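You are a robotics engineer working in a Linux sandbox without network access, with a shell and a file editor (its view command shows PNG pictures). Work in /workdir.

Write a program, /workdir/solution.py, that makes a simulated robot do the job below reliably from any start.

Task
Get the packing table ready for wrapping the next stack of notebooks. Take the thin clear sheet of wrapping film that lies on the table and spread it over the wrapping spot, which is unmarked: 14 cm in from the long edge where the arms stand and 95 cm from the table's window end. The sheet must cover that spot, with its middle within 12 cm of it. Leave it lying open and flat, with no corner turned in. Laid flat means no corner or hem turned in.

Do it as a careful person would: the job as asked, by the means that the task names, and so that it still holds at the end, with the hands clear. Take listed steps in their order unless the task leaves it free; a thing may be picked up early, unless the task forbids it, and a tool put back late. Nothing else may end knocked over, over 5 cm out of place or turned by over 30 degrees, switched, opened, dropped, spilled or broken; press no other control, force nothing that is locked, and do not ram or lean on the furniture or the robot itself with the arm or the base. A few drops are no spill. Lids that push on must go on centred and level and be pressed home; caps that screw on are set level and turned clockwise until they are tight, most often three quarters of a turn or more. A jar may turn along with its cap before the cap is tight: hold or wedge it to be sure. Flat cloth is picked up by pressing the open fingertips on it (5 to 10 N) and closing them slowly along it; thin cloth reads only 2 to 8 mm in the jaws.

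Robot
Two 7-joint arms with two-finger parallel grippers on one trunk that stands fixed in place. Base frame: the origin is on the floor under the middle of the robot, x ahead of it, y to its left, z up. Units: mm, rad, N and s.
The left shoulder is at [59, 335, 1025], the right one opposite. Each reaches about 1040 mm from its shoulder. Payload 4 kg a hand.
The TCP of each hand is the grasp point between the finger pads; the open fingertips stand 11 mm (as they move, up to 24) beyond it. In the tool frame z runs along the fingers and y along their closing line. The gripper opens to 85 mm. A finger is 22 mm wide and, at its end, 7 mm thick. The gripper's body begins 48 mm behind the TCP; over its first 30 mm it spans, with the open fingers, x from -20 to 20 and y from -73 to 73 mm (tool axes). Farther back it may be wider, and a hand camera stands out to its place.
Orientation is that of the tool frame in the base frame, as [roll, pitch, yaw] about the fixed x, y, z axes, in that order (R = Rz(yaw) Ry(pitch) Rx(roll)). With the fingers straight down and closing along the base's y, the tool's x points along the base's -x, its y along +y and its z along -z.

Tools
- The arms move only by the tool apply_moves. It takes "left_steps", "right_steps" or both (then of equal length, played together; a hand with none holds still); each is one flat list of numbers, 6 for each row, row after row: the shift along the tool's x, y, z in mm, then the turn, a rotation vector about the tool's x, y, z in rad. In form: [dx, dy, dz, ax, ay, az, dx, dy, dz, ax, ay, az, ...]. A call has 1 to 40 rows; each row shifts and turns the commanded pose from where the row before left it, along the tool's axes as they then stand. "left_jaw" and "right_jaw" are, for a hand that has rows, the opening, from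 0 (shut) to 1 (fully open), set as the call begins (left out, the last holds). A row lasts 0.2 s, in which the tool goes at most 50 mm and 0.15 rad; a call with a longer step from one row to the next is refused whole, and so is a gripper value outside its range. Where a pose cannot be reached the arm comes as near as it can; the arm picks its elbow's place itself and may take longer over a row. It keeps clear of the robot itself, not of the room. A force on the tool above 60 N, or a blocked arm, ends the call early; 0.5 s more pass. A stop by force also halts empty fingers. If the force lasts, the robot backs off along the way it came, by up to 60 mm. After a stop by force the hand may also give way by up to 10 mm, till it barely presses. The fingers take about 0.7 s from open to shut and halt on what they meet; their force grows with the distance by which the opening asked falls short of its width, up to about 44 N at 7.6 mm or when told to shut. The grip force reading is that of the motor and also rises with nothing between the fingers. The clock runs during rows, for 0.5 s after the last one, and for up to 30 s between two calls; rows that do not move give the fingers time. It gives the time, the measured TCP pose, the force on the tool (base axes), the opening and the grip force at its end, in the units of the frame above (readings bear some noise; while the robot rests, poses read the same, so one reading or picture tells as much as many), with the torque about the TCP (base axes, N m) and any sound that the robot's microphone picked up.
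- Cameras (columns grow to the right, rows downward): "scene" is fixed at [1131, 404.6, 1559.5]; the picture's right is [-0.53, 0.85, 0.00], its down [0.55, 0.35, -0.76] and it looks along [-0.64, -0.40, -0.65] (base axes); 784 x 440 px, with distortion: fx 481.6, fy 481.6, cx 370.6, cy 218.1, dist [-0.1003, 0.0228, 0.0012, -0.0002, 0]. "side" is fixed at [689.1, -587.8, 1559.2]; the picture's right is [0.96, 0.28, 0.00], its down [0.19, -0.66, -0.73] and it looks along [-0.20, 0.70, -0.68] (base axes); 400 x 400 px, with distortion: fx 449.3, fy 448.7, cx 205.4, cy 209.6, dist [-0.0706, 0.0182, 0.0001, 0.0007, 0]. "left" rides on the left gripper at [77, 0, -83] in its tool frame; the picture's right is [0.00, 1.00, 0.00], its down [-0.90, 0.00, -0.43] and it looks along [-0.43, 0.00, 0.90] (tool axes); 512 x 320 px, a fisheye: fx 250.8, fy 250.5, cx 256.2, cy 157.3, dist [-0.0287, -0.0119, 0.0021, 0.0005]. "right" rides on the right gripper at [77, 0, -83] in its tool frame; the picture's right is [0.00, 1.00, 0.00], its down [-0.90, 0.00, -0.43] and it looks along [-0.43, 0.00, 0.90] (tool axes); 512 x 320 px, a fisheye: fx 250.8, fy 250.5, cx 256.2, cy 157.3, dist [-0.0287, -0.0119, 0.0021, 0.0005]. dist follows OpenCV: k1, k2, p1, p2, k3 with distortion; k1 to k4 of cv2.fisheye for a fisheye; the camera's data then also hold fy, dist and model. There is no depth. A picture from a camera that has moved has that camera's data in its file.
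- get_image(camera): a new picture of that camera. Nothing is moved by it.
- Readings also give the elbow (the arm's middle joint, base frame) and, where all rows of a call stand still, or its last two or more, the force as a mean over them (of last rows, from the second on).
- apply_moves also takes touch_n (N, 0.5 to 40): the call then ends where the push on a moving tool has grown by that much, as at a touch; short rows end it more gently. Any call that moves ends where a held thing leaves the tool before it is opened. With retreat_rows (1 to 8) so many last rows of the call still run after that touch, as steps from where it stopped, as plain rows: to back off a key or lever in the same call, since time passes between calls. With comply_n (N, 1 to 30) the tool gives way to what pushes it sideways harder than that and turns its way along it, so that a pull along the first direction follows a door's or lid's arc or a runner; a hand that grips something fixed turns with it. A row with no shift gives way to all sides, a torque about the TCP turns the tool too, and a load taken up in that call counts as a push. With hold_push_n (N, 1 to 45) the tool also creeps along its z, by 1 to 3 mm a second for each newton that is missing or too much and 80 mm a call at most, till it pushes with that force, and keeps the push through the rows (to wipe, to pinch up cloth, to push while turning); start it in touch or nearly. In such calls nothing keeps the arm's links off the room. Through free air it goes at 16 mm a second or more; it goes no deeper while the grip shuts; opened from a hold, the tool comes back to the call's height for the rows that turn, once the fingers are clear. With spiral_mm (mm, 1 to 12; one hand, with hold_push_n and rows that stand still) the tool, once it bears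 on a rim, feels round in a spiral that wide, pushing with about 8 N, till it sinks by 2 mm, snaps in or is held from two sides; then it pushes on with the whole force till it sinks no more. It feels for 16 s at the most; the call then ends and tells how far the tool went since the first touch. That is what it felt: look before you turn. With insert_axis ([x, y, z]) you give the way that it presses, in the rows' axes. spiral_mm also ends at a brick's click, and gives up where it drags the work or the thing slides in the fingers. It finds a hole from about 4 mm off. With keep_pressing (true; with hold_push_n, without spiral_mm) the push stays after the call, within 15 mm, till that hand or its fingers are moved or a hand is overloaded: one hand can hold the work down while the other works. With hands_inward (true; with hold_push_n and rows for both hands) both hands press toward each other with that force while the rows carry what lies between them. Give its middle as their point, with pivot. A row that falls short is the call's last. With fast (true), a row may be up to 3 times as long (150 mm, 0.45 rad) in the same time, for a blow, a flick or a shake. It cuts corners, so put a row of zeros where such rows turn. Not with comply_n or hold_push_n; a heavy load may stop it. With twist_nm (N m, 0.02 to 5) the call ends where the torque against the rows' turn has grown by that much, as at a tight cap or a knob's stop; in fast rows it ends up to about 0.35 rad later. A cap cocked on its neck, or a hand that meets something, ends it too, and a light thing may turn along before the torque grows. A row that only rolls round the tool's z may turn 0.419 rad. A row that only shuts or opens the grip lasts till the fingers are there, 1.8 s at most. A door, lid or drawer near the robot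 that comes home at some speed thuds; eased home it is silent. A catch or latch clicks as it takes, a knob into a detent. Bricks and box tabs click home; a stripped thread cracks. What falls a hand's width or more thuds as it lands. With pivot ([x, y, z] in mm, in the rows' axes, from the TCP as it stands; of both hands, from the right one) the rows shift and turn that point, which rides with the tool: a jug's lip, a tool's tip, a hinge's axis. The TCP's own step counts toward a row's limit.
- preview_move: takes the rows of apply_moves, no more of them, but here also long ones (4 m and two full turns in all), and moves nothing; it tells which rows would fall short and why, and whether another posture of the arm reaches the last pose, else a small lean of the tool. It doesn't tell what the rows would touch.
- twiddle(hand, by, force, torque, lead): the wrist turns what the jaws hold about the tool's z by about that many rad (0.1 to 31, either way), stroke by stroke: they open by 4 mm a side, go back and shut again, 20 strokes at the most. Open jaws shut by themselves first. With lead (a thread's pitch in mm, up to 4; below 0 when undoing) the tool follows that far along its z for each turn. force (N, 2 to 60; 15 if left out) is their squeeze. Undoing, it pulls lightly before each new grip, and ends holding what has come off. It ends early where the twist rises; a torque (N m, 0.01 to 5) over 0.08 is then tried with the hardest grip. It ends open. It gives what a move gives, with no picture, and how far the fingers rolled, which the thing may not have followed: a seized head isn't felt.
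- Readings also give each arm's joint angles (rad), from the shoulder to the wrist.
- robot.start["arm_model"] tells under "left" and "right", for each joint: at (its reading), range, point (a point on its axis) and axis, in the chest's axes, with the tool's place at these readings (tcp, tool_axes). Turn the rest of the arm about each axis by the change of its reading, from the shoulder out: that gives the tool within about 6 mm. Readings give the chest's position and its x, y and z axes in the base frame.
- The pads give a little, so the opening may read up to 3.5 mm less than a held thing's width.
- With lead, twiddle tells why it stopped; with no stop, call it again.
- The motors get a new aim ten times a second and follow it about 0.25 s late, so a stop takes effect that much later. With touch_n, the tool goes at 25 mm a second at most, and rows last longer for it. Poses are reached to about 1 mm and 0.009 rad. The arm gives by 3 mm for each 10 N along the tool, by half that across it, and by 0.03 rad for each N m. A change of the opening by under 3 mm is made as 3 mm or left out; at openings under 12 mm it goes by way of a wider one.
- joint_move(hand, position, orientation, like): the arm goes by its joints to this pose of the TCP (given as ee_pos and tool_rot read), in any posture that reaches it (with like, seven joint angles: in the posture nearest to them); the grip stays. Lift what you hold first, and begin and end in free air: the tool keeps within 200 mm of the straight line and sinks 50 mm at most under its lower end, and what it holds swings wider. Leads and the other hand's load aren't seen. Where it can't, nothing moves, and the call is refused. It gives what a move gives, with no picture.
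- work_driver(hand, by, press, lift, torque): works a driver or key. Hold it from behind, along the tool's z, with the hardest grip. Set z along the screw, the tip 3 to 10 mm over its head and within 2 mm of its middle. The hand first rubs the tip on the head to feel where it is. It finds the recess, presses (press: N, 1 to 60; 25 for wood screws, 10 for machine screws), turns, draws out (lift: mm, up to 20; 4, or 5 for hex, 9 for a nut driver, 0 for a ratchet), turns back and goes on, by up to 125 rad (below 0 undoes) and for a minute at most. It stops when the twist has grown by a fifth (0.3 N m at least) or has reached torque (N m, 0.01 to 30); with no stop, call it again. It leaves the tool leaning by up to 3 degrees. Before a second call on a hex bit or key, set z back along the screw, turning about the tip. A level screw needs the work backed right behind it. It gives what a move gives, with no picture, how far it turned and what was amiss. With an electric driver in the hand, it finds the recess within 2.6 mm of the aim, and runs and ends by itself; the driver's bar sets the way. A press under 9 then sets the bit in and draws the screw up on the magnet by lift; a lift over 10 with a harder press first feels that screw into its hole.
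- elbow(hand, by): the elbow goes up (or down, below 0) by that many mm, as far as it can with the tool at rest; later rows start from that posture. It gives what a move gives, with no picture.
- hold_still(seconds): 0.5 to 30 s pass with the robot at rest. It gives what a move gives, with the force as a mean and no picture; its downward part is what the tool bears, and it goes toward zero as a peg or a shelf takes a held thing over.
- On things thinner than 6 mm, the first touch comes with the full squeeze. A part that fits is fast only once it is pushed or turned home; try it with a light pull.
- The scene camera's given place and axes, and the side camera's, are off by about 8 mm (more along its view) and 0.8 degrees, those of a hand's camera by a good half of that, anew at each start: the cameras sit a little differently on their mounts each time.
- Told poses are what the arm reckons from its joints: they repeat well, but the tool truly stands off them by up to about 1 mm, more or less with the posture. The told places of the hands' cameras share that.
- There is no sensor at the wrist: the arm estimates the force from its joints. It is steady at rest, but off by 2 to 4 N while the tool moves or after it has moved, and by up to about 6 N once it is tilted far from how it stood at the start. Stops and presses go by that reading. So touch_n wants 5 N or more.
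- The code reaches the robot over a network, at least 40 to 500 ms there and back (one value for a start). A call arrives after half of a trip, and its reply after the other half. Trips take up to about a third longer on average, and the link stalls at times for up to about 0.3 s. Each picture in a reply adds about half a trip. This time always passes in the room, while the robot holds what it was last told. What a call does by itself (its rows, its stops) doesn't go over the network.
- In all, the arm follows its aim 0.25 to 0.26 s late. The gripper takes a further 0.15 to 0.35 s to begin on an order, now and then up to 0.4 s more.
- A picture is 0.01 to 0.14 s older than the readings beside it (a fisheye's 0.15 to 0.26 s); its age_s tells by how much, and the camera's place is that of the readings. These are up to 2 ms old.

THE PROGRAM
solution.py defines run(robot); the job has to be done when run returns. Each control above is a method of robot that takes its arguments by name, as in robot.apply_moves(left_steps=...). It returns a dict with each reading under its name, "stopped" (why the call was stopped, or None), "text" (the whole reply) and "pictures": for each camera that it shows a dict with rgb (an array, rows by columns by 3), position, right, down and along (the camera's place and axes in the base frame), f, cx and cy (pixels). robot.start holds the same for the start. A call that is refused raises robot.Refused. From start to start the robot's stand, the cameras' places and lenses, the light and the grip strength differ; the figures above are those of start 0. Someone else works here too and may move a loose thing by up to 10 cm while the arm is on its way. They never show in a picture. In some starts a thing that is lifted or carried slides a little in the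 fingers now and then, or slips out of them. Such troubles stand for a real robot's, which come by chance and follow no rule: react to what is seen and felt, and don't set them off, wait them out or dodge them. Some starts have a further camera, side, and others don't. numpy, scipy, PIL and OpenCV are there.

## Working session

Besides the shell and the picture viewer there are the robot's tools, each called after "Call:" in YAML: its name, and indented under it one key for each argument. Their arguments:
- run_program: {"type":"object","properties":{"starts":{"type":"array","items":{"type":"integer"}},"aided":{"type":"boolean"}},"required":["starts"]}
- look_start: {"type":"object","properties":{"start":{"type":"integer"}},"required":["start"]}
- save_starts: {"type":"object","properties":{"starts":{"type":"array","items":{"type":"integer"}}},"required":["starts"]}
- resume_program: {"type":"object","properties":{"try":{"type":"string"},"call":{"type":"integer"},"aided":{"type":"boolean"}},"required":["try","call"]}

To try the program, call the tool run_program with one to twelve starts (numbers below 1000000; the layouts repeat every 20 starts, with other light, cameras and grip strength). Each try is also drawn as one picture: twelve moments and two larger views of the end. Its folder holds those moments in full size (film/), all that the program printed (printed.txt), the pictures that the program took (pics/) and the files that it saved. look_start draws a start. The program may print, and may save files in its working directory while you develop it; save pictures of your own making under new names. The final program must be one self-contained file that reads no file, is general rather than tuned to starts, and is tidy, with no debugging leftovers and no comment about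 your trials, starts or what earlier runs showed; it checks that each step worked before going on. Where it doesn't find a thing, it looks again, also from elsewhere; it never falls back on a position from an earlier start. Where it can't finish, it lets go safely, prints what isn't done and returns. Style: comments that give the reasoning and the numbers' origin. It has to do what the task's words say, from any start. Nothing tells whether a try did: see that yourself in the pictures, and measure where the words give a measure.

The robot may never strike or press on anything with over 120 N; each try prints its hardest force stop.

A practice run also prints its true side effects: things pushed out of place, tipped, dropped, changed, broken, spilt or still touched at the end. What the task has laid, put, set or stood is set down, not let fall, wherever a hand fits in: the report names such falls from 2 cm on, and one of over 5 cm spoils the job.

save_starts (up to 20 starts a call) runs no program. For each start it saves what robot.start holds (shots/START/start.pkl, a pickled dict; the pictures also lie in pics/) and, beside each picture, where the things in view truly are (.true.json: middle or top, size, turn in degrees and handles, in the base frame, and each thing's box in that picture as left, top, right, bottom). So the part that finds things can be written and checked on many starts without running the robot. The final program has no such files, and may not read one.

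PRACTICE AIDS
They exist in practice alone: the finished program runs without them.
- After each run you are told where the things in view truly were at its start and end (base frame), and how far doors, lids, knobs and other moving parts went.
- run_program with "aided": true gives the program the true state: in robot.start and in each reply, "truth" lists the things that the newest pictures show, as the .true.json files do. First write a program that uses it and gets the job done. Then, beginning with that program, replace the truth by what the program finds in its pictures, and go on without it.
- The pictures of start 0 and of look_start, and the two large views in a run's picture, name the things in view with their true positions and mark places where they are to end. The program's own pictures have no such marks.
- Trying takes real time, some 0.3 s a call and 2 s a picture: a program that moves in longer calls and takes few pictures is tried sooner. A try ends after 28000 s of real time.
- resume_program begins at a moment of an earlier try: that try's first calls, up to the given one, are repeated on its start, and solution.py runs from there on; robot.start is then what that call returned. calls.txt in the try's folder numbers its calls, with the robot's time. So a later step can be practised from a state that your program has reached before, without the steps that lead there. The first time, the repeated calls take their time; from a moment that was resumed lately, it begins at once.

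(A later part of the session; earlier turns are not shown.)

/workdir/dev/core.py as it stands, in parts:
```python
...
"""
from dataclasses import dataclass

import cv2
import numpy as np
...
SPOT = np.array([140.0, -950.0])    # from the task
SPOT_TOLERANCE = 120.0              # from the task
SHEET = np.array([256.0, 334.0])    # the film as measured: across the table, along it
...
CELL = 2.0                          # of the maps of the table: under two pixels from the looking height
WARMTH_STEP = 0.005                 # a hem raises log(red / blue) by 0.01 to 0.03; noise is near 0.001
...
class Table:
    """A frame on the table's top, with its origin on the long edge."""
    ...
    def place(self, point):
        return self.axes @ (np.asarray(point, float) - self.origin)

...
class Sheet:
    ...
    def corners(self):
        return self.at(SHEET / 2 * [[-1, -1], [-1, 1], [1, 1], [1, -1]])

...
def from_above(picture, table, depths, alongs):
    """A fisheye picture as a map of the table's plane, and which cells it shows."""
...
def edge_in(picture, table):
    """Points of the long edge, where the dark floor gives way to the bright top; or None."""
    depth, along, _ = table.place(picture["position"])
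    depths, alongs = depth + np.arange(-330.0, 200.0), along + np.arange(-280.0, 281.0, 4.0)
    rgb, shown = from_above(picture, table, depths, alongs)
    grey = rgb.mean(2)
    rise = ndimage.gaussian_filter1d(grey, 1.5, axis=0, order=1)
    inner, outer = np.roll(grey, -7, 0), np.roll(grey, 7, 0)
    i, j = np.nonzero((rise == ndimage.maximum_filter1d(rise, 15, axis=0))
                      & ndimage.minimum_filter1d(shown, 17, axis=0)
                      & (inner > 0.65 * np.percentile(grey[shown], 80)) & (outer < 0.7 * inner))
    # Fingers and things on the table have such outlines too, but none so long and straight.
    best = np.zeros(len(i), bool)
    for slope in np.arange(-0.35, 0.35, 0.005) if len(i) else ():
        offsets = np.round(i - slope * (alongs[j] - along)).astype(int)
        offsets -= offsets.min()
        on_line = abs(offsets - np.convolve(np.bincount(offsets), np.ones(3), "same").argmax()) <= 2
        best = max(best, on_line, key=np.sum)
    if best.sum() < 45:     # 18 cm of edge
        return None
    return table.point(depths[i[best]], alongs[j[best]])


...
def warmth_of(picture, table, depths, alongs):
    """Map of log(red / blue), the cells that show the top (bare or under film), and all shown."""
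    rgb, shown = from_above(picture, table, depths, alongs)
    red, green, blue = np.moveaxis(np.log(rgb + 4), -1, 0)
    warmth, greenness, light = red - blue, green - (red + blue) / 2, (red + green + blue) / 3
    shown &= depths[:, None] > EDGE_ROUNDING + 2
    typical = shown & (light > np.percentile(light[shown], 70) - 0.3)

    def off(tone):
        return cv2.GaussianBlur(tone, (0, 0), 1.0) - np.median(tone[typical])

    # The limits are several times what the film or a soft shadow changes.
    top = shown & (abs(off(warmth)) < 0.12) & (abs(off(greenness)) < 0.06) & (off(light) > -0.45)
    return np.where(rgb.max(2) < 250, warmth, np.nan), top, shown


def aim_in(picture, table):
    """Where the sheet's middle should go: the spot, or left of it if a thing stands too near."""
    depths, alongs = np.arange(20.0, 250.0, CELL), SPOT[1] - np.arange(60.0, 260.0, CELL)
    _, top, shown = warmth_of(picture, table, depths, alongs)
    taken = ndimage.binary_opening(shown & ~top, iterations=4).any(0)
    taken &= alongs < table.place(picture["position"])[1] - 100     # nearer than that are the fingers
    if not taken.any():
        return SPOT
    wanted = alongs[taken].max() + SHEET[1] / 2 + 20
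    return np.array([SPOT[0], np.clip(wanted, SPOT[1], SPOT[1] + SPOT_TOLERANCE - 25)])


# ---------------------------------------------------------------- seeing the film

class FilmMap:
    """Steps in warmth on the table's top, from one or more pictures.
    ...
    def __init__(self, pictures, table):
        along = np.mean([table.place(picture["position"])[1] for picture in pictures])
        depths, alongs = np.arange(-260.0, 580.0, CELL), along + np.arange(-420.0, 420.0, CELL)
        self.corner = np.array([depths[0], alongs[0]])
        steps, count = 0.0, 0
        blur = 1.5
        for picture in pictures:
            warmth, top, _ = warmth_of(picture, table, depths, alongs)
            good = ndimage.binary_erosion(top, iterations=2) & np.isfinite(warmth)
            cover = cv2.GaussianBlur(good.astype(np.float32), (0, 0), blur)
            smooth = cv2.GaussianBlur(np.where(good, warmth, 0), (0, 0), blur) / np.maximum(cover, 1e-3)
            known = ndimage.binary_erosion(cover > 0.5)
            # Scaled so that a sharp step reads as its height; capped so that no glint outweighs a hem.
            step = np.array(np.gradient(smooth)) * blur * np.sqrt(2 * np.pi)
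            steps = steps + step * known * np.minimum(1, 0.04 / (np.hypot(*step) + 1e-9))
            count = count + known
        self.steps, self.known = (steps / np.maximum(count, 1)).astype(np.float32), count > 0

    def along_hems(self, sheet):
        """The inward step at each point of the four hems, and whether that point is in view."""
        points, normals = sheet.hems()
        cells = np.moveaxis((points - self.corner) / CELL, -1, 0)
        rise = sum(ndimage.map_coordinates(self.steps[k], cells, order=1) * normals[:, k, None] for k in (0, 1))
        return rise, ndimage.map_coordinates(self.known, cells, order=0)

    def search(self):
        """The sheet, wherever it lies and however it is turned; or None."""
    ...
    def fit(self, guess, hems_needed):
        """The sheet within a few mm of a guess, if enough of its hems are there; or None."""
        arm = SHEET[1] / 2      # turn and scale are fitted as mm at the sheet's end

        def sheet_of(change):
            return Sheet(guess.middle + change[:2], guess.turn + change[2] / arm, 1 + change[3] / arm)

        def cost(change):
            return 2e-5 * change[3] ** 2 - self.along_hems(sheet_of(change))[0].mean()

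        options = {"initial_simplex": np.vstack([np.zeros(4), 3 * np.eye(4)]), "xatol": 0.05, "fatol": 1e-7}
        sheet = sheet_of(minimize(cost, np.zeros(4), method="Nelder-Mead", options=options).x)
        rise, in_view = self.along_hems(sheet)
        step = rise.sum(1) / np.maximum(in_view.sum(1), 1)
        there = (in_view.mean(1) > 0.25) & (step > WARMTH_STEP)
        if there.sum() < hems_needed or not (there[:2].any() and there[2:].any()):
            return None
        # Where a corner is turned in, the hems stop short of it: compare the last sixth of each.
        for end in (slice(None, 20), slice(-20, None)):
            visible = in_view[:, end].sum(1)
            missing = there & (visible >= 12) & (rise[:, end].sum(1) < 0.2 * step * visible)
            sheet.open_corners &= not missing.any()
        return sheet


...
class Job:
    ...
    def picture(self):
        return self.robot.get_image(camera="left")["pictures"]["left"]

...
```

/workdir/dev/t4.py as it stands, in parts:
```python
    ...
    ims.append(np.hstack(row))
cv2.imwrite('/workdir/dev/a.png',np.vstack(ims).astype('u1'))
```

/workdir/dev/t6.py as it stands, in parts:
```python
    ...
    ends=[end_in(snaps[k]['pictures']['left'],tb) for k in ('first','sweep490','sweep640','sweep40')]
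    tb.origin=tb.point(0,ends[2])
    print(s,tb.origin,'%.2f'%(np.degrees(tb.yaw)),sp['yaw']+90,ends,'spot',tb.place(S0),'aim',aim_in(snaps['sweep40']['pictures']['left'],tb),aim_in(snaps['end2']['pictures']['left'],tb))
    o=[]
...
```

```bash
cd /workdir; cat dev/core.py dev/dbg.py > solution.py
```

```text
(no output)
```

Call:
run_program:
  starts: [100,108,113]

```text
start 100: the program ran to its end; ended at 59 s after 23 calls; force stops 0; side effects: none; picture: runs/015_start100/film.png
truly, at the start (base frame, mm): wrapping film sheet middle [721.0, 354.0, 900.0], its own corners [[612.0, 534.0, 900.0], [576.0, 202.0, 900.0], [831.0, 174.0, 900.0], [867.0, 506.0, 900.0]], 100% lying open; wrapping spot top [669.0, -38.0, 900.0], turned -94.0 degrees; notebook cover middle [644.0, -369.0, 995.0], turned to -0.0 degrees (shut 0.0, open 185.0); spiral notebook middle [643.0, -369.0, 991.0], turned 175.0 degrees
truly, at the end (base frame, mm): wrapping film sheet middle [649.0, 287.0, 899.0], its own corners [[536.0, 463.0, 886.0], [513.0, 130.0, 886.0], [765.0, 112.0, 900.0], [789.0, 445.0, 900.0]], 100% lying open; wrapping spot top [669.0, -38.0, 900.0], turned -94.0 degrees; spiral notebook middle [643.0, -369.0, 991.0], turned 175.0 degrees; notebook cover middle [644.0, -369.0, 995.0], turned to -0.0 degrees (shut 0.0, open 185.0); spiral notebook middle [643.0, -368.0, 975.0], turned 175.0 degrees; notebook cover middle [644.0, -368.0, 979.0], turned to -0.0 degrees (shut 0.0, open 185.0); notebook cover middle [650.0, -349.0, 947.0], turned to -0.0 degrees (shut 0.0, open 185.0); notebook cover middle [651.0, -370.0, 987.0], turned to -0.0 degrees (shut 0.0, open 185.0); notebook cover middle [644.0, -367.0, 963.0], turned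 to -0.0 degrees (shut 0.0, open 185.0); spiral notebook middle [642.0, -367.0, 959.0], turned 175.0 degrees; spiral notebook middle [650.0, -350.0, 943.0], turned 82.0 degrees; spiral notebook middle [653.0, -370.0, 983.0], turned 176.0 degrees; spiral notebook middle [649.0, -368.0, 967.0], turned 175.0 degrees; notebook cover middle [650.0, -352.0, 939.0], turned to -0.0 degrees (shut 0.0, open 185.0); spiral notebook middle [650.0, -350.0, 935.0], turned 81.0 degrees; notebook cover middle [650.0, -349.0, 931.0], turned to -0.0 degrees (shut 0.0, open 185.0)
truly, parts that move: notebook cover turns from 0 (shut) to 185 (open) degrees: -0 at the start, -0 to -0 on the way, -0 at the end; notebook cover turns from 0 (shut) to 185 (open) degrees: -0 at the start, -0 to -0 on the way, -0 at the end; notebook cover turns from 0 (shut) to 185 (open) degrees: -0 at the start, -0 to -0 on the way, -0 at the end; notebook cover turns from 0 (shut) to 185 (open) degrees: -0 at the start, -0 to -0 on the way, -0 at the end; notebook cover turns from 0 (shut) to 185 (open) degrees: -0 at the start, -0 to -0 on the way, -0 at the end; notebook cover turns from 0 (shut) to 185 (open) degrees: -0 at the start, -0 to -0 on the way, -0 at the end; notebook cover turns from 0 (shut) to 185 (open) degrees: -0 at the start, -0 to -0 on the way, -0 at the end; notebook cover turns from 0 (shut) to 185 (open) degrees: -0 at the start, -0 to -0 on the way, -0 at the end
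Not done: the film is not known to lie flat on the spot, because the left hand did not get to [659. 291. 947.] (out of reach).

start 108: the program ran to its end; ended at 83 s after 42 calls; force stops 0; side effects: none; picture: runs/015_start108/film.png
truly, at the start (base frame, mm): wrapping film sheet middle [678.0, 488.0, 900.0], its own corners [[539.0, 646.0, 900.0], [561.0, 313.0, 900.0], [817.0, 330.0, 900.0], [795.0, 663.0, 900.0]], 100% lying open; wrapping spot top [694.0, 93.0, 900.0], turned -84.0 degrees; spiral notebook middle [725.0, -238.0, 991.0], turned -175.0 degrees; notebook cover middle [727.0, -238.0, 995.0], turned to -0.0 degrees (shut 0.0, open 185.0); spiral notebook middle [725.0, -237.0, 975.0], turned -175.0 degrees; notebook cover middle [727.0, -236.0, 979.0], turned to -0.0 degrees (shut 0.0, open 185.0); notebook cover middle [734.0, -237.0, 987.0], turned to -0.0 degrees (shut 0.0, open 185.0); notebook cover middle [727.0, -235.0, 963.0], turned to -0.0 degrees (shut 0.0, open 185.0); notebook cover middle [730.0, -216.0, 947.0], turned to -0.0 degrees (shut 0.0, open 185.0); spiral notebook middle [725.0, -236.0, 959.0], turned -175.0 degrees; spiral notebook middle [736.0, -237.0, 983.0], turned -174.0 degrees; spiral notebook middle [730.0, -218.0, 943.0], turned 92.0 degrees; spiral notebook middle [731.0, -236.0, 967.0], turned -175.0 degrees; spiral notebook middle [729.0, -218.0, 935.0], turned 91.0 degrees; notebook cover middle [729.0, -216.0, 931.0], turned to -0.0 degrees (shut 0.0, open 185.0); spiral notebook middle [732.0, -235.0, 951.0], turned -175.0 degrees
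truly, at the end (base frame, mm): wrapping film sheet middle [686.0, 179.0, 900.0], its own corners [[537.0, 327.0, 900.0], [581.0, -4.0, 900.0], [835.0, 31.0, 900.0], [790.0, 362.0, 900.0]], 100% lying open; wrapping spot top [694.0, 93.0, 900.0], turned -84.0 degrees; spiral notebook middle [725.0, -238.0, 991.0], turned -175.0 degrees; notebook cover middle [727.0, -238.0, 995.0], turned to -0.0 degrees (shut 0.0, open 185.0); spiral notebook middle [725.0, -237.0, 975.0], turned -175.0 degrees; notebook cover middle [727.0, -236.0, 979.0], turned to -0.0 degrees (shut 0.0, open 185.0); spiral notebook middle [725.0, -236.0, 959.0], turned -175.0 degrees; notebook cover middle [727.0, -235.0, 963.0], turned to -0.0 degrees (shut 0.0, open 185.0); notebook cover middle [734.0, -237.0, 987.0], turned to -0.0 degrees (shut 0.0, open 185.0); notebook cover middle [730.0, -236.0, 971.0], turned to -0.0 degrees (shut 0.0, open 185.0); spiral notebook middle [736.0, -237.0, 983.0], turned -174.0 degrees; notebook cover middle [730.0, -216.0, 947.0], turned to -0.0 degrees (shut 0.0, open 185.0); spiral notebook middle [731.0, -236.0, 967.0], turned -175.0 degrees; spiral notebook middle [730.0, -218.0, 943.0], turned 92.0 degrees; notebook cover middle [730.0, -235.0, 955.0], turned to -0.0 degrees (shut 0.0, open 185.0); spiral notebook middle [729.0, -218.0, 935.0], turned 91.0 degrees
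truly, parts that move: notebook cover turns from 0 (shut) to 185 (open) degrees: -0 at the start, -0 to -0 on the way, -0 at the end; notebook cover turns from 0 (shut) to 185 (open) degrees: -0 at the start, -0 to -0 on the way, -0 at the end; notebook cover turns from 0 (shut) to 185 (open) degrees: -0 at the start, -0 to -0 on the way, -0 at the end; notebook cover turns from 0 (shut) to 185 (open) degrees: -0 at the start, -0 to -0 on the way, -0 at the end; notebook cover turns from 0 (shut) to 185 (open) degrees: -0 at the start, -0 to -0 on the way, -0 at the end; notebook cover turns from 0 (shut) to 185 (open) degrees: -0 at the start, -0 to -0 on the way, -0 at the end; notebook cover turns from 0 (shut) to 185 (open) degrees: -0 at the start, -0 to -0 on the way, -0 at the end; notebook cover turns from 0 (shut) to 185 (open) degrees: -0 at the start, -0 to -0 on the way, -0 at the end
The sheet lies open and flat, its middle 85 mm from the spot.

start 113: the program ran to its end; ended at 44 s after 21 calls; force stops 0; side effects: none; picture: runs/015_start113/film.png
truly, at the start (base frame, mm): wrapping film sheet middle [696.0, 284.0, 900.0], its own corners [[588.0, 464.0, 900.0], [550.0, 132.0, 900.0], [804.0, 103.0, 900.0], [843.0, 435.0, 900.0]], 100% lying open; wrapping spot top [641.0, -108.0, 900.0], turned -94.0 degrees; notebook cover middle [614.0, -439.0, 995.0], turned to -0.0 degrees (shut 0.0, open 185.0); spiral notebook middle [612.0, -439.0, 991.0], turned 175.0 degrees; notebook cover middle [614.0, -438.0, 979.0], turned to -0.0 degrees (shut 0.0, open 185.0); spiral notebook middle [612.0, -438.0, 975.0], turned 175.0 degrees; notebook cover middle [621.0, -440.0, 987.0], turned to -0.0 degrees (shut 0.0, open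 185.0); spiral notebook middle [623.0, -440.0, 983.0], turned 175.0 degrees; notebook cover middle [617.0, -438.0, 971.0], turned to -0.0 degrees (shut 0.0, open 185.0); notebook cover middle [620.0, -418.0, 947.0], turned to -0.0 degrees (shut 0.0, open 185.0); notebook cover middle [614.0, -437.0, 963.0], turned to -0.0 degrees (shut 0.0, open 185.0); spiral notebook middle [612.0, -436.0, 959.0], turned 175.0 degrees; spiral notebook middle [619.0, -438.0, 967.0], turned 174.0 degrees
truly, at the end (base frame, mm): wrapping film sheet middle [632.0, 288.0, 899.0], its own corners [[519.0, 464.0, 888.0], [493.0, 131.0, 889.0], [747.0, 112.0, 900.0], [771.0, 445.0, 900.0]], 100% lying open; wrapping spot top [641.0, -108.0, 900.0], turned -94.0 degrees; spiral notebook middle [612.0, -439.0, 991.0], turned 175.0 degrees; notebook cover middle [614.0, -439.0, 995.0], turned to -0.0 degrees (shut 0.0, open 185.0); notebook cover middle [620.0, -418.0, 947.0], turned to -0.0 degrees (shut 0.0, open 185.0); spiral notebook middle [612.0, -438.0, 975.0], turned 175.0 degrees; notebook cover middle [614.0, -438.0, 979.0], turned to -0.0 degrees (shut 0.0, open 185.0); spiral notebook middle [620.0, -420.0, 943.0], turned 81.0 degrees; notebook cover middle [621.0, -440.0, 987.0], turned to -0.0 degrees (shut 0.0, open 185.0); spiral notebook middle [620.0, -420.0, 935.0], turned 80.0 degrees; notebook cover middle [614.0, -437.0, 963.0], turned to -0.0 degrees (shut 0.0, open 185.0); spiral notebook middle [612.0, -436.0, 959.0], turned 175.0 degrees; notebook cover middle [617.0, -438.0, 971.0], turned to -0.0 degrees (shut 0.0, open 185.0); notebook cover middle [620.0, -418.0, 931.0], turned to -0.0 degrees (shut 0.0, open 185.0); spiral notebook middle [623.0, -440.0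, 983.0], turned 175.0 degrees; spiral notebook middle [619.0, -438.0, 967.0], turned 174.0 degrees
truly, parts that move: notebook cover turns from 0 (shut) to 185 (open) degrees: -0 at the start, -0 to -0 on the way, -0 at the end; notebook cover turns from 0 (shut) to 185 (open) degrees: -0 at the start, -0 to -0 on the way, -0 at the end; notebook cover turns from 0 (shut) to 185 (open) degrees: -0 at the start, -0 to -0 on the way, -0 at the end; notebook cover turns from 0 (shut) to 185 (open) degrees: -0 at the start, -0 to -0 on the way, -0 at the end; notebook cover turns from 0 (shut) to 185 (open) degrees: -0 at the start, -0 to -0 on the way, -0 at the end; notebook cover turns from 0 (shut) to 185 (open) degrees: -0 at the start, -0 to -0 on the way, -0 at the end; notebook cover turns from 0 (shut) to 185 (open) degrees: -0 at the start, -0 to -0 on the way, -0 at the end; bench scale tare button slides from 0 (shut) to 2 (open) mm: -0 at the start, -0 to -0 on the way, -0 at the end
Not done: the film is not known to lie flat on the spot, because the left hand did not get to [644. 290. 948.] (out of reach).
```

```bash
cd /workdir; for s in 100 108 113; do echo == $s; cat runs/015_start$s/log.txt; done; cat runs/015_start113/calls.txt | tail -8
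cat > dev/pm.py <<'E'
import sys,glob,cv2,numpy as np
d=sys.argv[1]; ncol=int(sys.argv[2]) if len(sys.argv)>2 else 3
ims=[]
for f in sorted(glob.glob(f'/workdir/runs/{d}/pics/*_left.png'))[1:]:
    im=cv2.imread(f); cv2.putText(im,f.split('/')[-1][:3],(5,15),0,0.5,(0,0,255),1); ims.append(im)
rows=[np.hstack(ims[i:i+ncol]) for i in range(0,len(ims),ncol)]
W=max(r.shape[1] for r in rows)
cv2.imwrite('/workdir/dev/a.png',np.vstack([np.pad(r,((0,0),(0,W-r.shape[1]),(0,0))) for r in rows]))
E
python dev/pm.py 015_start108
```

```text
== 100
posture right [1.131, -0.206, 0.138, 2.297, 1.11, 0.686, 0.009]
posture left [-0.206, 0.14, -0.239, 1.571, 0.051, 0.988, -0.04]
survey 4 [597.9 923.7 892.6] -4.23 spot [667.5 -34.  892.6] aim [ 140. -859.]
   fit 3 None [0. 0. 5. 0.] [0.  0.  0.5 0. ]
   fit 3 None [16.  0. 16. 27.] [0.6 0.  0.3 0. ]
   fit 3 (197.8 -145.2) -88.2deg sc1.009 open=False [25.  1. 37. 22.] [1.  0.7 0.4 1. ]
   ! left [ 717.3  705.  1091.9] left hand out of reach, approached as far as the arm can: row 19 (row 19: joint 4 at its end (1 is at the shoulder); short by 7.0 mm and 0.0 rad)
   fit 3 (162.9 -554.0) -2.0deg sc0.993 open=True [26. 15.  0. 21.] [0.7 0.7 0.  1. ]
   fit 3 (162.7 -555.9) -2.2deg sc1.002 open=True [ 2. 22. 24. 22.] [0.  1.  0.7 0.8]
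found (162.7 -555.9) -2.2deg sc1.002 open=True base [719.3 357.3 892.6] t 39.2
   fit 2 (164.2 -557.0) -2.2deg sc0.997 open=True [ 0. 25. 17. 24.] [0.  1.  0.8 0.6]
== 108
posture right [1.141, -0.208, 0.15, 2.302, 1.122, 0.682, 0.0]
posture left [-0.099, 0.134, -0.112, 1.574, 0.023, 0.988, -0.012]
survey 6 [ 463.8 1033.7  902.3] 5.92 spot [701.1 103.2 902.3] aim [ 140. -865.]
   fit 3 None [24.  0. 19.  0.] [0.4 0.  0.5 0. ]
   fit 3 (162.9 -556.4) -2.2deg sc0.996 open=True [ 0. 24. 25. 18.] [0.  1.  1.  0.3]
   fit 3 (162.2 -555.6) -2.4deg sc0.994 open=True [ 0. 24. 25. 19.] [0.  1.  0.9 0.3]
found (162.2 -555.6) -2.4deg sc0.994 open=True base [682.5 497.7 902.3] t 33.0
   fit 2 (162.0 -555.7) -2.6deg sc0.987 open=True [ 0. 27. 28. 21.] [0.  1.  0.7 0.5]
slid (95.3 -733.8) 0.0deg sc1.000 open=True felt z 900.4
   fit 3 (97.0 -734.1) 0.6deg sc0.985 open=True [ 0. 25. 19. 23.] [0.  1.  0.8 0.5]
found (97.0 -734.1) 0.6deg sc0.985 open=True base [636.1 313.5 902.3] t 48.7
   holds True 1.8 [-0.7, -1.8, -1.0] [1.382, 1.065, 0.169, 1.412, 1.808, 0.915, -0.951]
   holds True 1.8 [-1.9, -1.1, -1.3] [1.377, 1.005, 0.162, 1.421, 1.785, 0.902, -0.897]
   holds True 1.8 [-2.4, -0.2, -0.5] [1.227, 0.88, 0.199, 1.799, 2.175, 0.904, -1.272]
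laid (140.6 -865.6) 0.6deg sc1.000 open=True
   fit 3 (138.5 -864.6) 1.6deg sc0.993 open=True [-0. 32. 16. 23.] [0.  1.  1.  0.8]
found (138.5 -864.6) 1.6deg sc0.993 open=True base [690.8 188.  902.3] t 80.1
== 113
posture right [1.155, -0.208, 0.162, 2.3, 1.122, 0.688, 0.0]
posture left [-0.152, 0.138, -0.169, 1.571, 0.03, 0.988, -0.019]
survey 4 [571.  856.1 895.2] -3.79 spot [ 647.9 -101.1  895.2] aim [ 140. -855.]
   fit 3 (165.8 -563.0) -1.3deg sc1.018 open=True [ 0. 21. 23. 22.] [0.  0.6 0.9 0.3]
   fit 3 (163.9 -559.6) -2.3deg sc1.026 open=True [ 7. 21. 24. 19.] [0.  1.  1.  0.7]
found (163.9 -559.6) -2.3deg sc1.026 open=True base [697.6 286.9 895.2] t 28.6
   fit 2 (170.9 -550.5) -2.6deg sc0.995 open=True [ 0. 24.  1. 20.] [0.  1.  0.7 0.5]
14 33.3 s apply_moves
15 34.6 s apply_moves
16 34.8 s get_image
17 36.2 s apply_moves
18 37.9 s apply_moves
19 39.6 s apply_moves
20 41.9 s apply_moves
21 43.5 s apply_moves
```

View /workdir/dev/a.png

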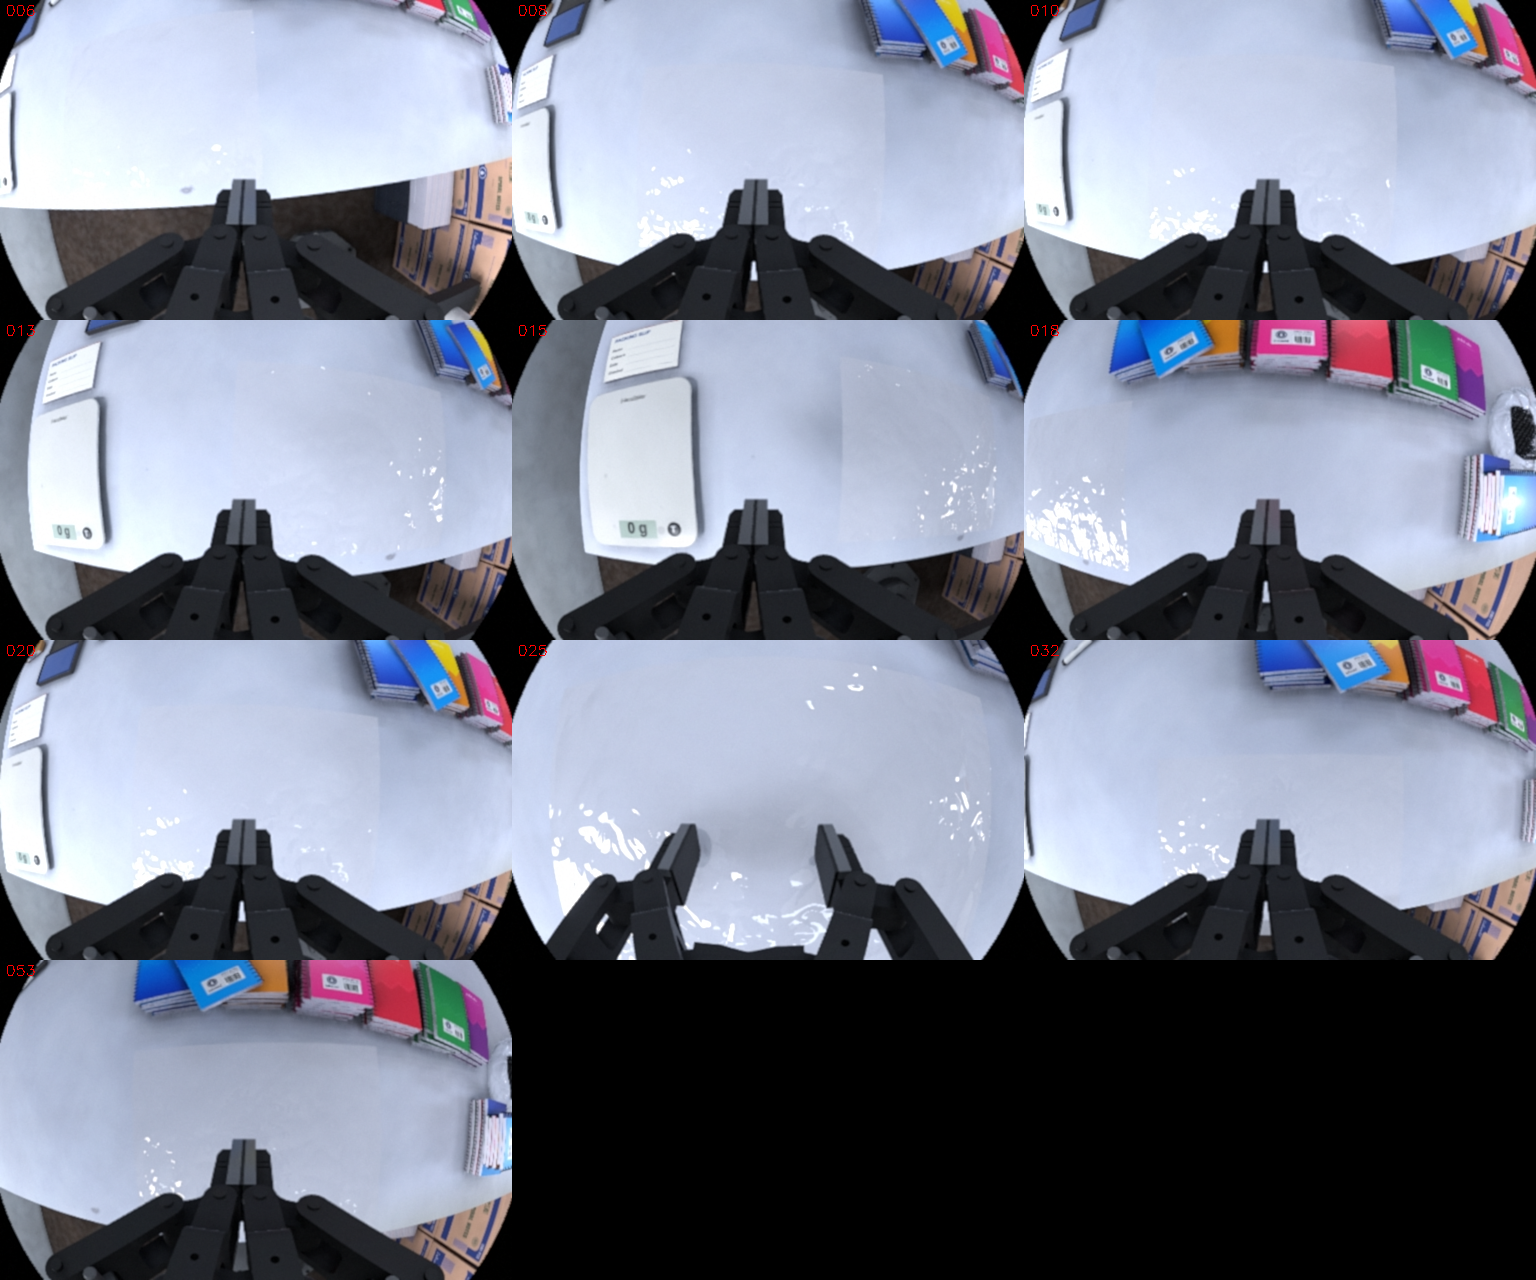

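```bash
cd /workdir; cat >> dev/common.py <<'E'
def pics(run):
    out=[]
    for f in sorted(glob.glob(f'/workdir/runs/{run}/pics/*_left.png'))[1:]:
        p=json.load(open(f[:-4]+'.json')); p['rgb']=cv2.imread(f)[...,::-1].copy(); p['n']=f.split('/')[-1][:3]; out.append(p)
    return out
def logtable(run):
    import re
    for l in open(f'/workdir/runs/{run}/log.txt'):
        if l.startswith('survey'):
            m=re.match(r'survey \d+ \[(.*?)\] (\S+)',l); return np.array(m[1].split(),float),np.radians(float(m[2]))
E
cat > dev/t7.py <<'E'
import sys,time; sys.path.insert(0,'/workdir/dev')
from common import *
from core import *
run=sys.argv[1]; P=pics(run); tb=Table(*logtable(run)); ims=[]
for p in P:
    if len(sys.argv)>2 and p['n'] not in sys.argv[2:]: continue
    a=tb.place(p['position'])[1]; depths,alongs=np.arange(-60,400,2.),a+np.arange(-380,380,2.)
    w,top,shown=warmth_of(p,tb,depths,alongs); rgb,_=from_above(p,tb,depths,alongs)
    ok=top&np.isfinite(w); w=np.where(ok,w,0); w=cv2.GaussianBlur(w,(0,0),1.5)/np.maximum(cv2.GaussianBlur(ok*1.,(0,0),1.5),1e-3)
    g=np.clip((w-np.median(w[ok]))*1500+128,0,255); im=np.dstack([g]*3); im[~ok]=(0,0,90); im[top&~ok]=(120,0,0); im=im.astype('u1')
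    sh=FilmMap([p],tb).search(); rgb=rgb.astype('u1')
    if sh:
        c=((sh.corners()-[depths[0],alongs[0]])/2)[:,::-1]; cv2.polylines(rgb,[c.round().astype('i4')],True,(255,0,0) if sh.open_corners else (0,255,0),1)
    ims.append(np.hstack([rgb[::-1,::-1],im[::-1,::-1]]))
if len(ims)%2: ims.append(ims[0]*0)
cv2.imwrite('/workdir/dev/a.png',np.vstack([np.hstack(ims[i:i+2]) for i in range(0,len(ims),2)])[...,::-1])
E
python dev/t7.py 015_start100
```

```text
(no output)
```

View /workdir/dev/a.png

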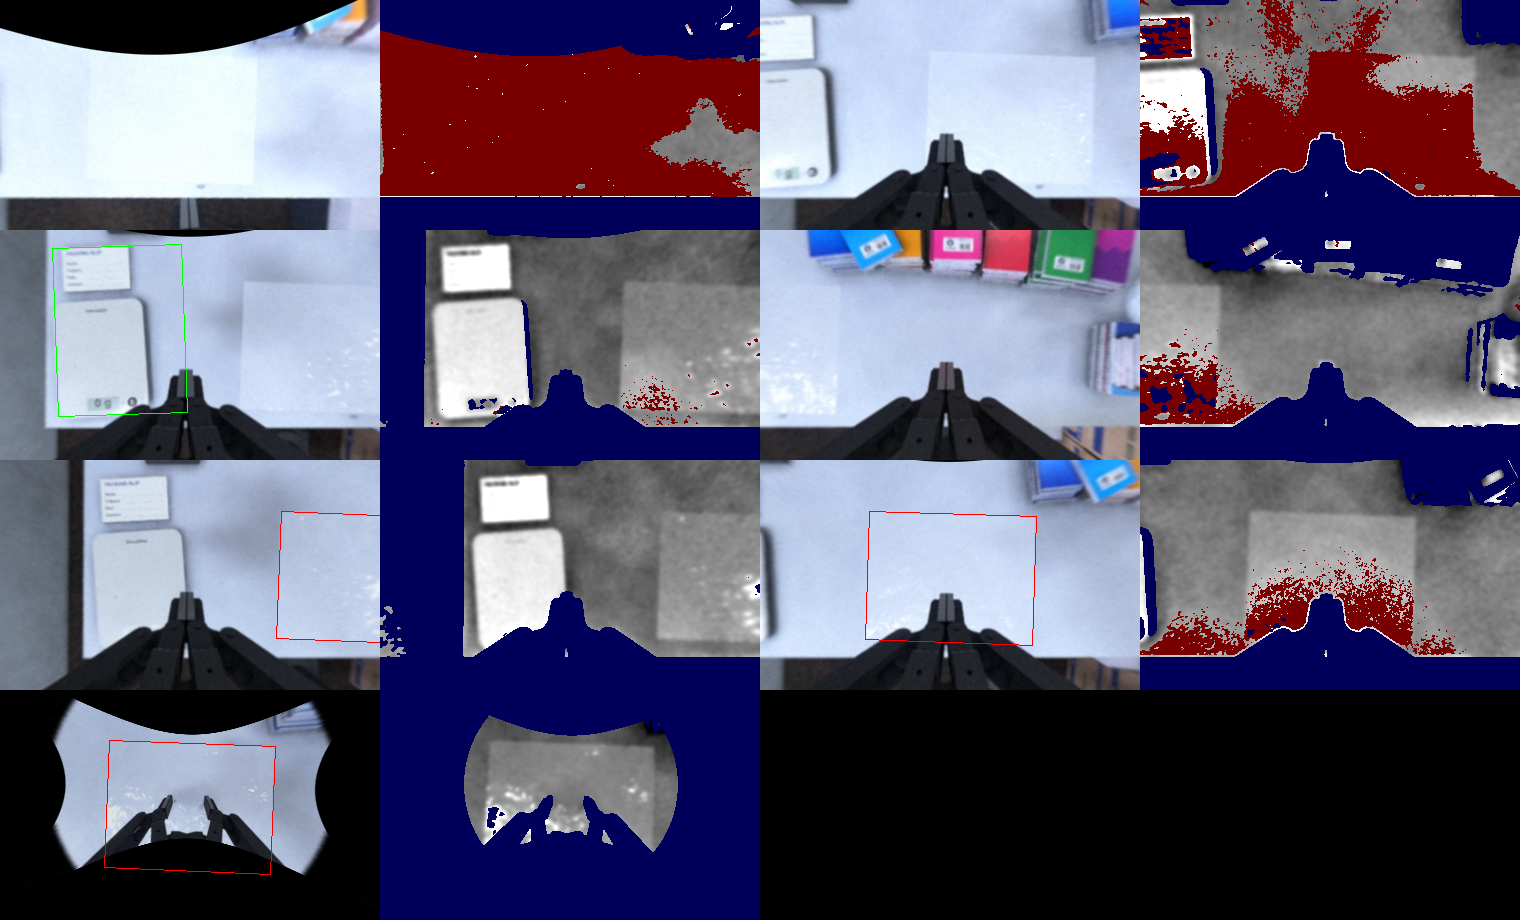

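```bash
cd /workdir; python - <<'E'
s=open('dev/core.py').read()
def rep(a,b):
    global s
    assert s.count(a)==1,(s.count(a),a); s=s.replace(a,b)
rep('''    return np.where(rgb.max(2) < 250, warmth, np.nan), top, shown
''','''    return warmth, top & (rgb[..., 0] < 250), shown & ~top
''')
rep('''    """Map of log(red / blue), the cells that show the top (bare or under film), and all shown."""''',
'''    """Map of log(red / blue); the cells that show the top, bare or under film; and those with things."""''')
a=s.index('def aim_in'); b=s.index('# ---------------------------------------------------------------- seeing the film')
s=s[:a]+'''def aim_in(picture, table):
    """Where the sheet's middle should go: the spot, or left of it if a thing stands too near."""
    depths, alongs = np.arange(20.0, 240.0, CELL), SPOT[1] + np.arange(-240.0, 200.0, CELL)
    things = ndimage.binary_opening(warmth_of(picture, table, depths, alongs)[2], iterations=2).any(0)
    things &= alongs < table.place(picture["position"])[1] - 250    # nearer than that are the fingers
    wanted = alongs[things].max(initial=-np.inf) + SHEET[1] / 2 + 15
    return np.array([SPOT[0], np.clip(wanted, SPOT[1], SPOT[1] + SPOT_TOLERANCE - 25)])


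'''+s[b:]
rep('''            good = ndimage.binary_erosion(top, iterations=2) & np.isfinite(warmth)
''','''            good = ndimage.binary_erosion(top, iterations=2)
''')
rep('''            known = ndimage.binary_erosion(cover > 0.5)
            # Scaled so that a sharp step reads as its height; capped so that no glint outweighs a hem.
            step = np.array(np.gradient(smooth)) * blur * np.sqrt(2 * np.pi)
            steps = steps + step * known * np.minimum(1, 0.04 / (np.hypot(*step) + 1e-9))
            count = count + known
''','''            step = np.array(np.gradient(smooth)) * blur * np.sqrt(2 * np.pi)    # a sharp one reads as its height
            known = ndimage.binary_erosion(cover > 0.5)
            # Steps of twice a hem's height belong to glints, or to white things like the scale.
            known &= ~ndimage.binary_dilation(known & (np.hypot(*step) > 0.06), iterations=3)
            steps, count = steps + step * known, count + known
''')
rep('''        options = {"initial_simplex": np.vstack([np.zeros(4), 3 * np.eye(4)]), "xatol": 0.05, "fatol": 1e-7}
        sheet = sheet_of(minimize(cost, np.zeros(4), method="Nelder-Mead", options=options).x)
        rise, in_view = self.along_hems(sheet)
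        step = rise.sum(1) / np.maximum(in_view.sum(1), 1)
        there = (in_view.mean(1) > 0.25) & (step > WARMTH_STEP)
''','''        grid = (-8.0, -4.0, 0.0, 4.0, 8.0)
        first = min(np.array(list(product(grid, grid, [0.0], grid))), key=cost)
        options = {"initial_simplex": np.vstack([first, first + 2 * np.eye(4)]), "xatol": 0.05, "fatol": 1e-7}
        sheet = sheet_of(minimize(cost, first, method="Nelder-Mead", options=options).x)
        rise, in_view = self.along_hems(sheet)
        step = np.array([np.median(hem[seen]) if seen.mean() > 0.25 else 0.0 for hem, seen in zip(rise, in_view)])
        there = step > WARMTH_STEP
''')
rep('from dataclasses import dataclass\n','from dataclasses import dataclass\nfrom itertools import product\n')
rep('along + np.arange(-280.0, 281.0, 4.0)','along + np.arange(-330.0, 331.0, 4.0)')
open('dev/core.py','w').write(s)
E
sed -i "s/w,top,shown=warmth_of/w,top,things=warmth_of/; s/im\[top&~ok\]=(120,0,0)/im[things]=(120,0,0)/" dev/t7.py
sed -i "s/tb.origin=tb.point(0,ends\[2\])/tb.origin=tb.point(0,tb.place(S0)[1]+950)/; s/aim_in(snaps\['sweep40'\]\['pictures'\]\['left'\],tb),//; s/snaps\['end2'\]/snaps['end1']/" dev/t6.py; python dev/t6.py; python dev/t7.py 015_start100
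```

```text
1.1102230246251565e-16
0 [599.  920.  897.6] -4.33 -4.0 [None, None, np.float64(923.9589500002879), None] spot [ 142.1 -950.     2.4] aim [ 140. -950.]
    first:- | sweep640:[-5. -0.] -1.3 0.999 | sweep490:[-4.  1.] -0.4 1.001 | sweep340:[-2. -0.] -0.4 0.998 | sweep190:[-2.  1.] -0.4 1.006 | sweep40:[-2. -0.] -0.1 1.004 | low:[-2.  0.] -0.6 0.999 | high:[-3.  0.] -0.5 1.000 | pinned:[-3.  0.] -0.4 1.001 | out:[-4. -0.] -0.2 1.001 | out2:- | end1:[-3. -1.] -0.3 1.002 CORNER | end2:[-2. -0.] -0.7 1.000 0.3s
1 [442.4 929.2 896.8] 4.84 5.0 [None, None, np.float64(945.5466613013368), None] spot [ 134.9 -950.     3.2] aim [ 140. -950.]
    first:[4. 3.] 0.5 1.022 | sweep640:[ 7. -3.] 0.5 1.016 | sweep490:[ 4. -1.] 0.5 1.019 | sweep340:[3. 2.] 0.4 1.022 | sweep190:[2. 4.] 0.5 1.021 | sweep40:- | low:[3. 4.] 0.2 1.027 | high:[3. 2.] 0.5 1.015 | pinned:- | out:[1. 1.] 0.8 1.017 | out2:[-1.  4.] 0.5 1.023 | end1:[ 4. -1.] 0.3 1.022 CORNER | end2:[3. 1.] 0.4 1.019 0.3s
5 [460.9 915.6 897.5] 3.08 3.0 [None, None, np.float64(926.2983828489503), None] spot [ 131.3 -950.     2.5] aim [ 140. -892.]
    first:[5. 3.] -0.2 0.992 | sweep640:[ 6. 10.] -0.2 0.976 | sweep490:[4. 3.] -0.2 0.986 | sweep340:[5. 1.] -0.4 0.990 | sweep190:[5. 1.] -0.3 0.998 | sweep40:[ 7. -1.] -0.3 0.988 | low:[5. 4.] -0.2 0.983 | high:[6. 4.] -0.2 0.991 | pinned:[5. 2.] -0.4 0.977 | out:[4. 3.] -0.0 0.987 | out2:[4. 1.] -0.2 0.995 | end1:[4. 3.] -0.4 0.986 | end2:[4. 2.] -0.3 0.988 0.3s
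8 [ 460.3 1024.1  897.8] 5.81 6.0 [None, None, None, None] spot [ 138.3 -950.     2.2] aim [ 140. -950.]
    first:[-1.  0.] -0.2 0.994 | sweep640:[-1.  1.] -0.3 1.000 | sweep490:[-1.  2.] -0.2 0.998 | sweep340:[-0.  0.] -0.2 0.995 | sweep190:[ 1. -1.] -0.1 0.988 | sweep40:- | low:[-0.  1.] -0.2 0.995 | high:[-1.  2.] -0.2 0.999 | pinned:[-1.  2.] -0.1 0.991 | out:[-2.  1.] -0.2 0.994 | out2:[-2.  2.] -0.2 0.995 | end1:[-1.  2.] -0.2 1.000 | end2:[-1.  2.] -0.2 0.996 0.2s
13 [576.7 849.6 894.4] -4.33 -4.0 [None, None, np.float64(866.2303599445275), None] spot [ 136.5 -950.     5.6] aim [ 140. -950.]
    first:[2. 6.] -0.0 1.008 | sweep640:[2. 4.] 0.0 0.999 | sweep490:[2. 5.] 0.1 1.001 | sweep340:[2. 8.] 0.0 1.011 | sweep190:[2. 9.] -0.1 1.017 | sweep40:[ 1. 11.] 0.2 1.022 | low:[2. 9.] 0.1 1.014 | high:[2. 8.] -0.0 1.010 | pinned:[1. 6.] -0.3 1.028 | out:[1. 8.] -0.3 1.012 | out2:[-0.  9.] -0.3 1.018 | end1:[1. 4.] -0.1 1.006 | end2:[2. 7.] -0.2 1.014 0.3s
15 [576.9 917.4 895.6] -0.16 0.0 [None, None, np.float64(919.7572768114275), None] spot [ 134.7 -950.     4.4] aim [ 140. -950.]
    first:[5. 0.] 0.1 1.009 | sweep640:[ 5. -3.] -0.1 1.010 | sweep490:[ 4. -1.] 0.2 1.009 | sweep340:[ 4. -1.] -0.0 1.009 | sweep190:[ 4. -0.] -0.1 1.007 | sweep40:- | low:[5. 2.] 0.0 1.011 | high:[4. 1.] -0.1 1.002 | pinned:[2. 1.] 0.2 1.025 | out:[3. 0.] 0.4 1.004 | out2:[3. 0.] 0.0 1.005 | end1:[ 4. -2.] 0.2 1.010 CORNER | end2:[ 6. -0.] 0.3 1.007 0.3s
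```

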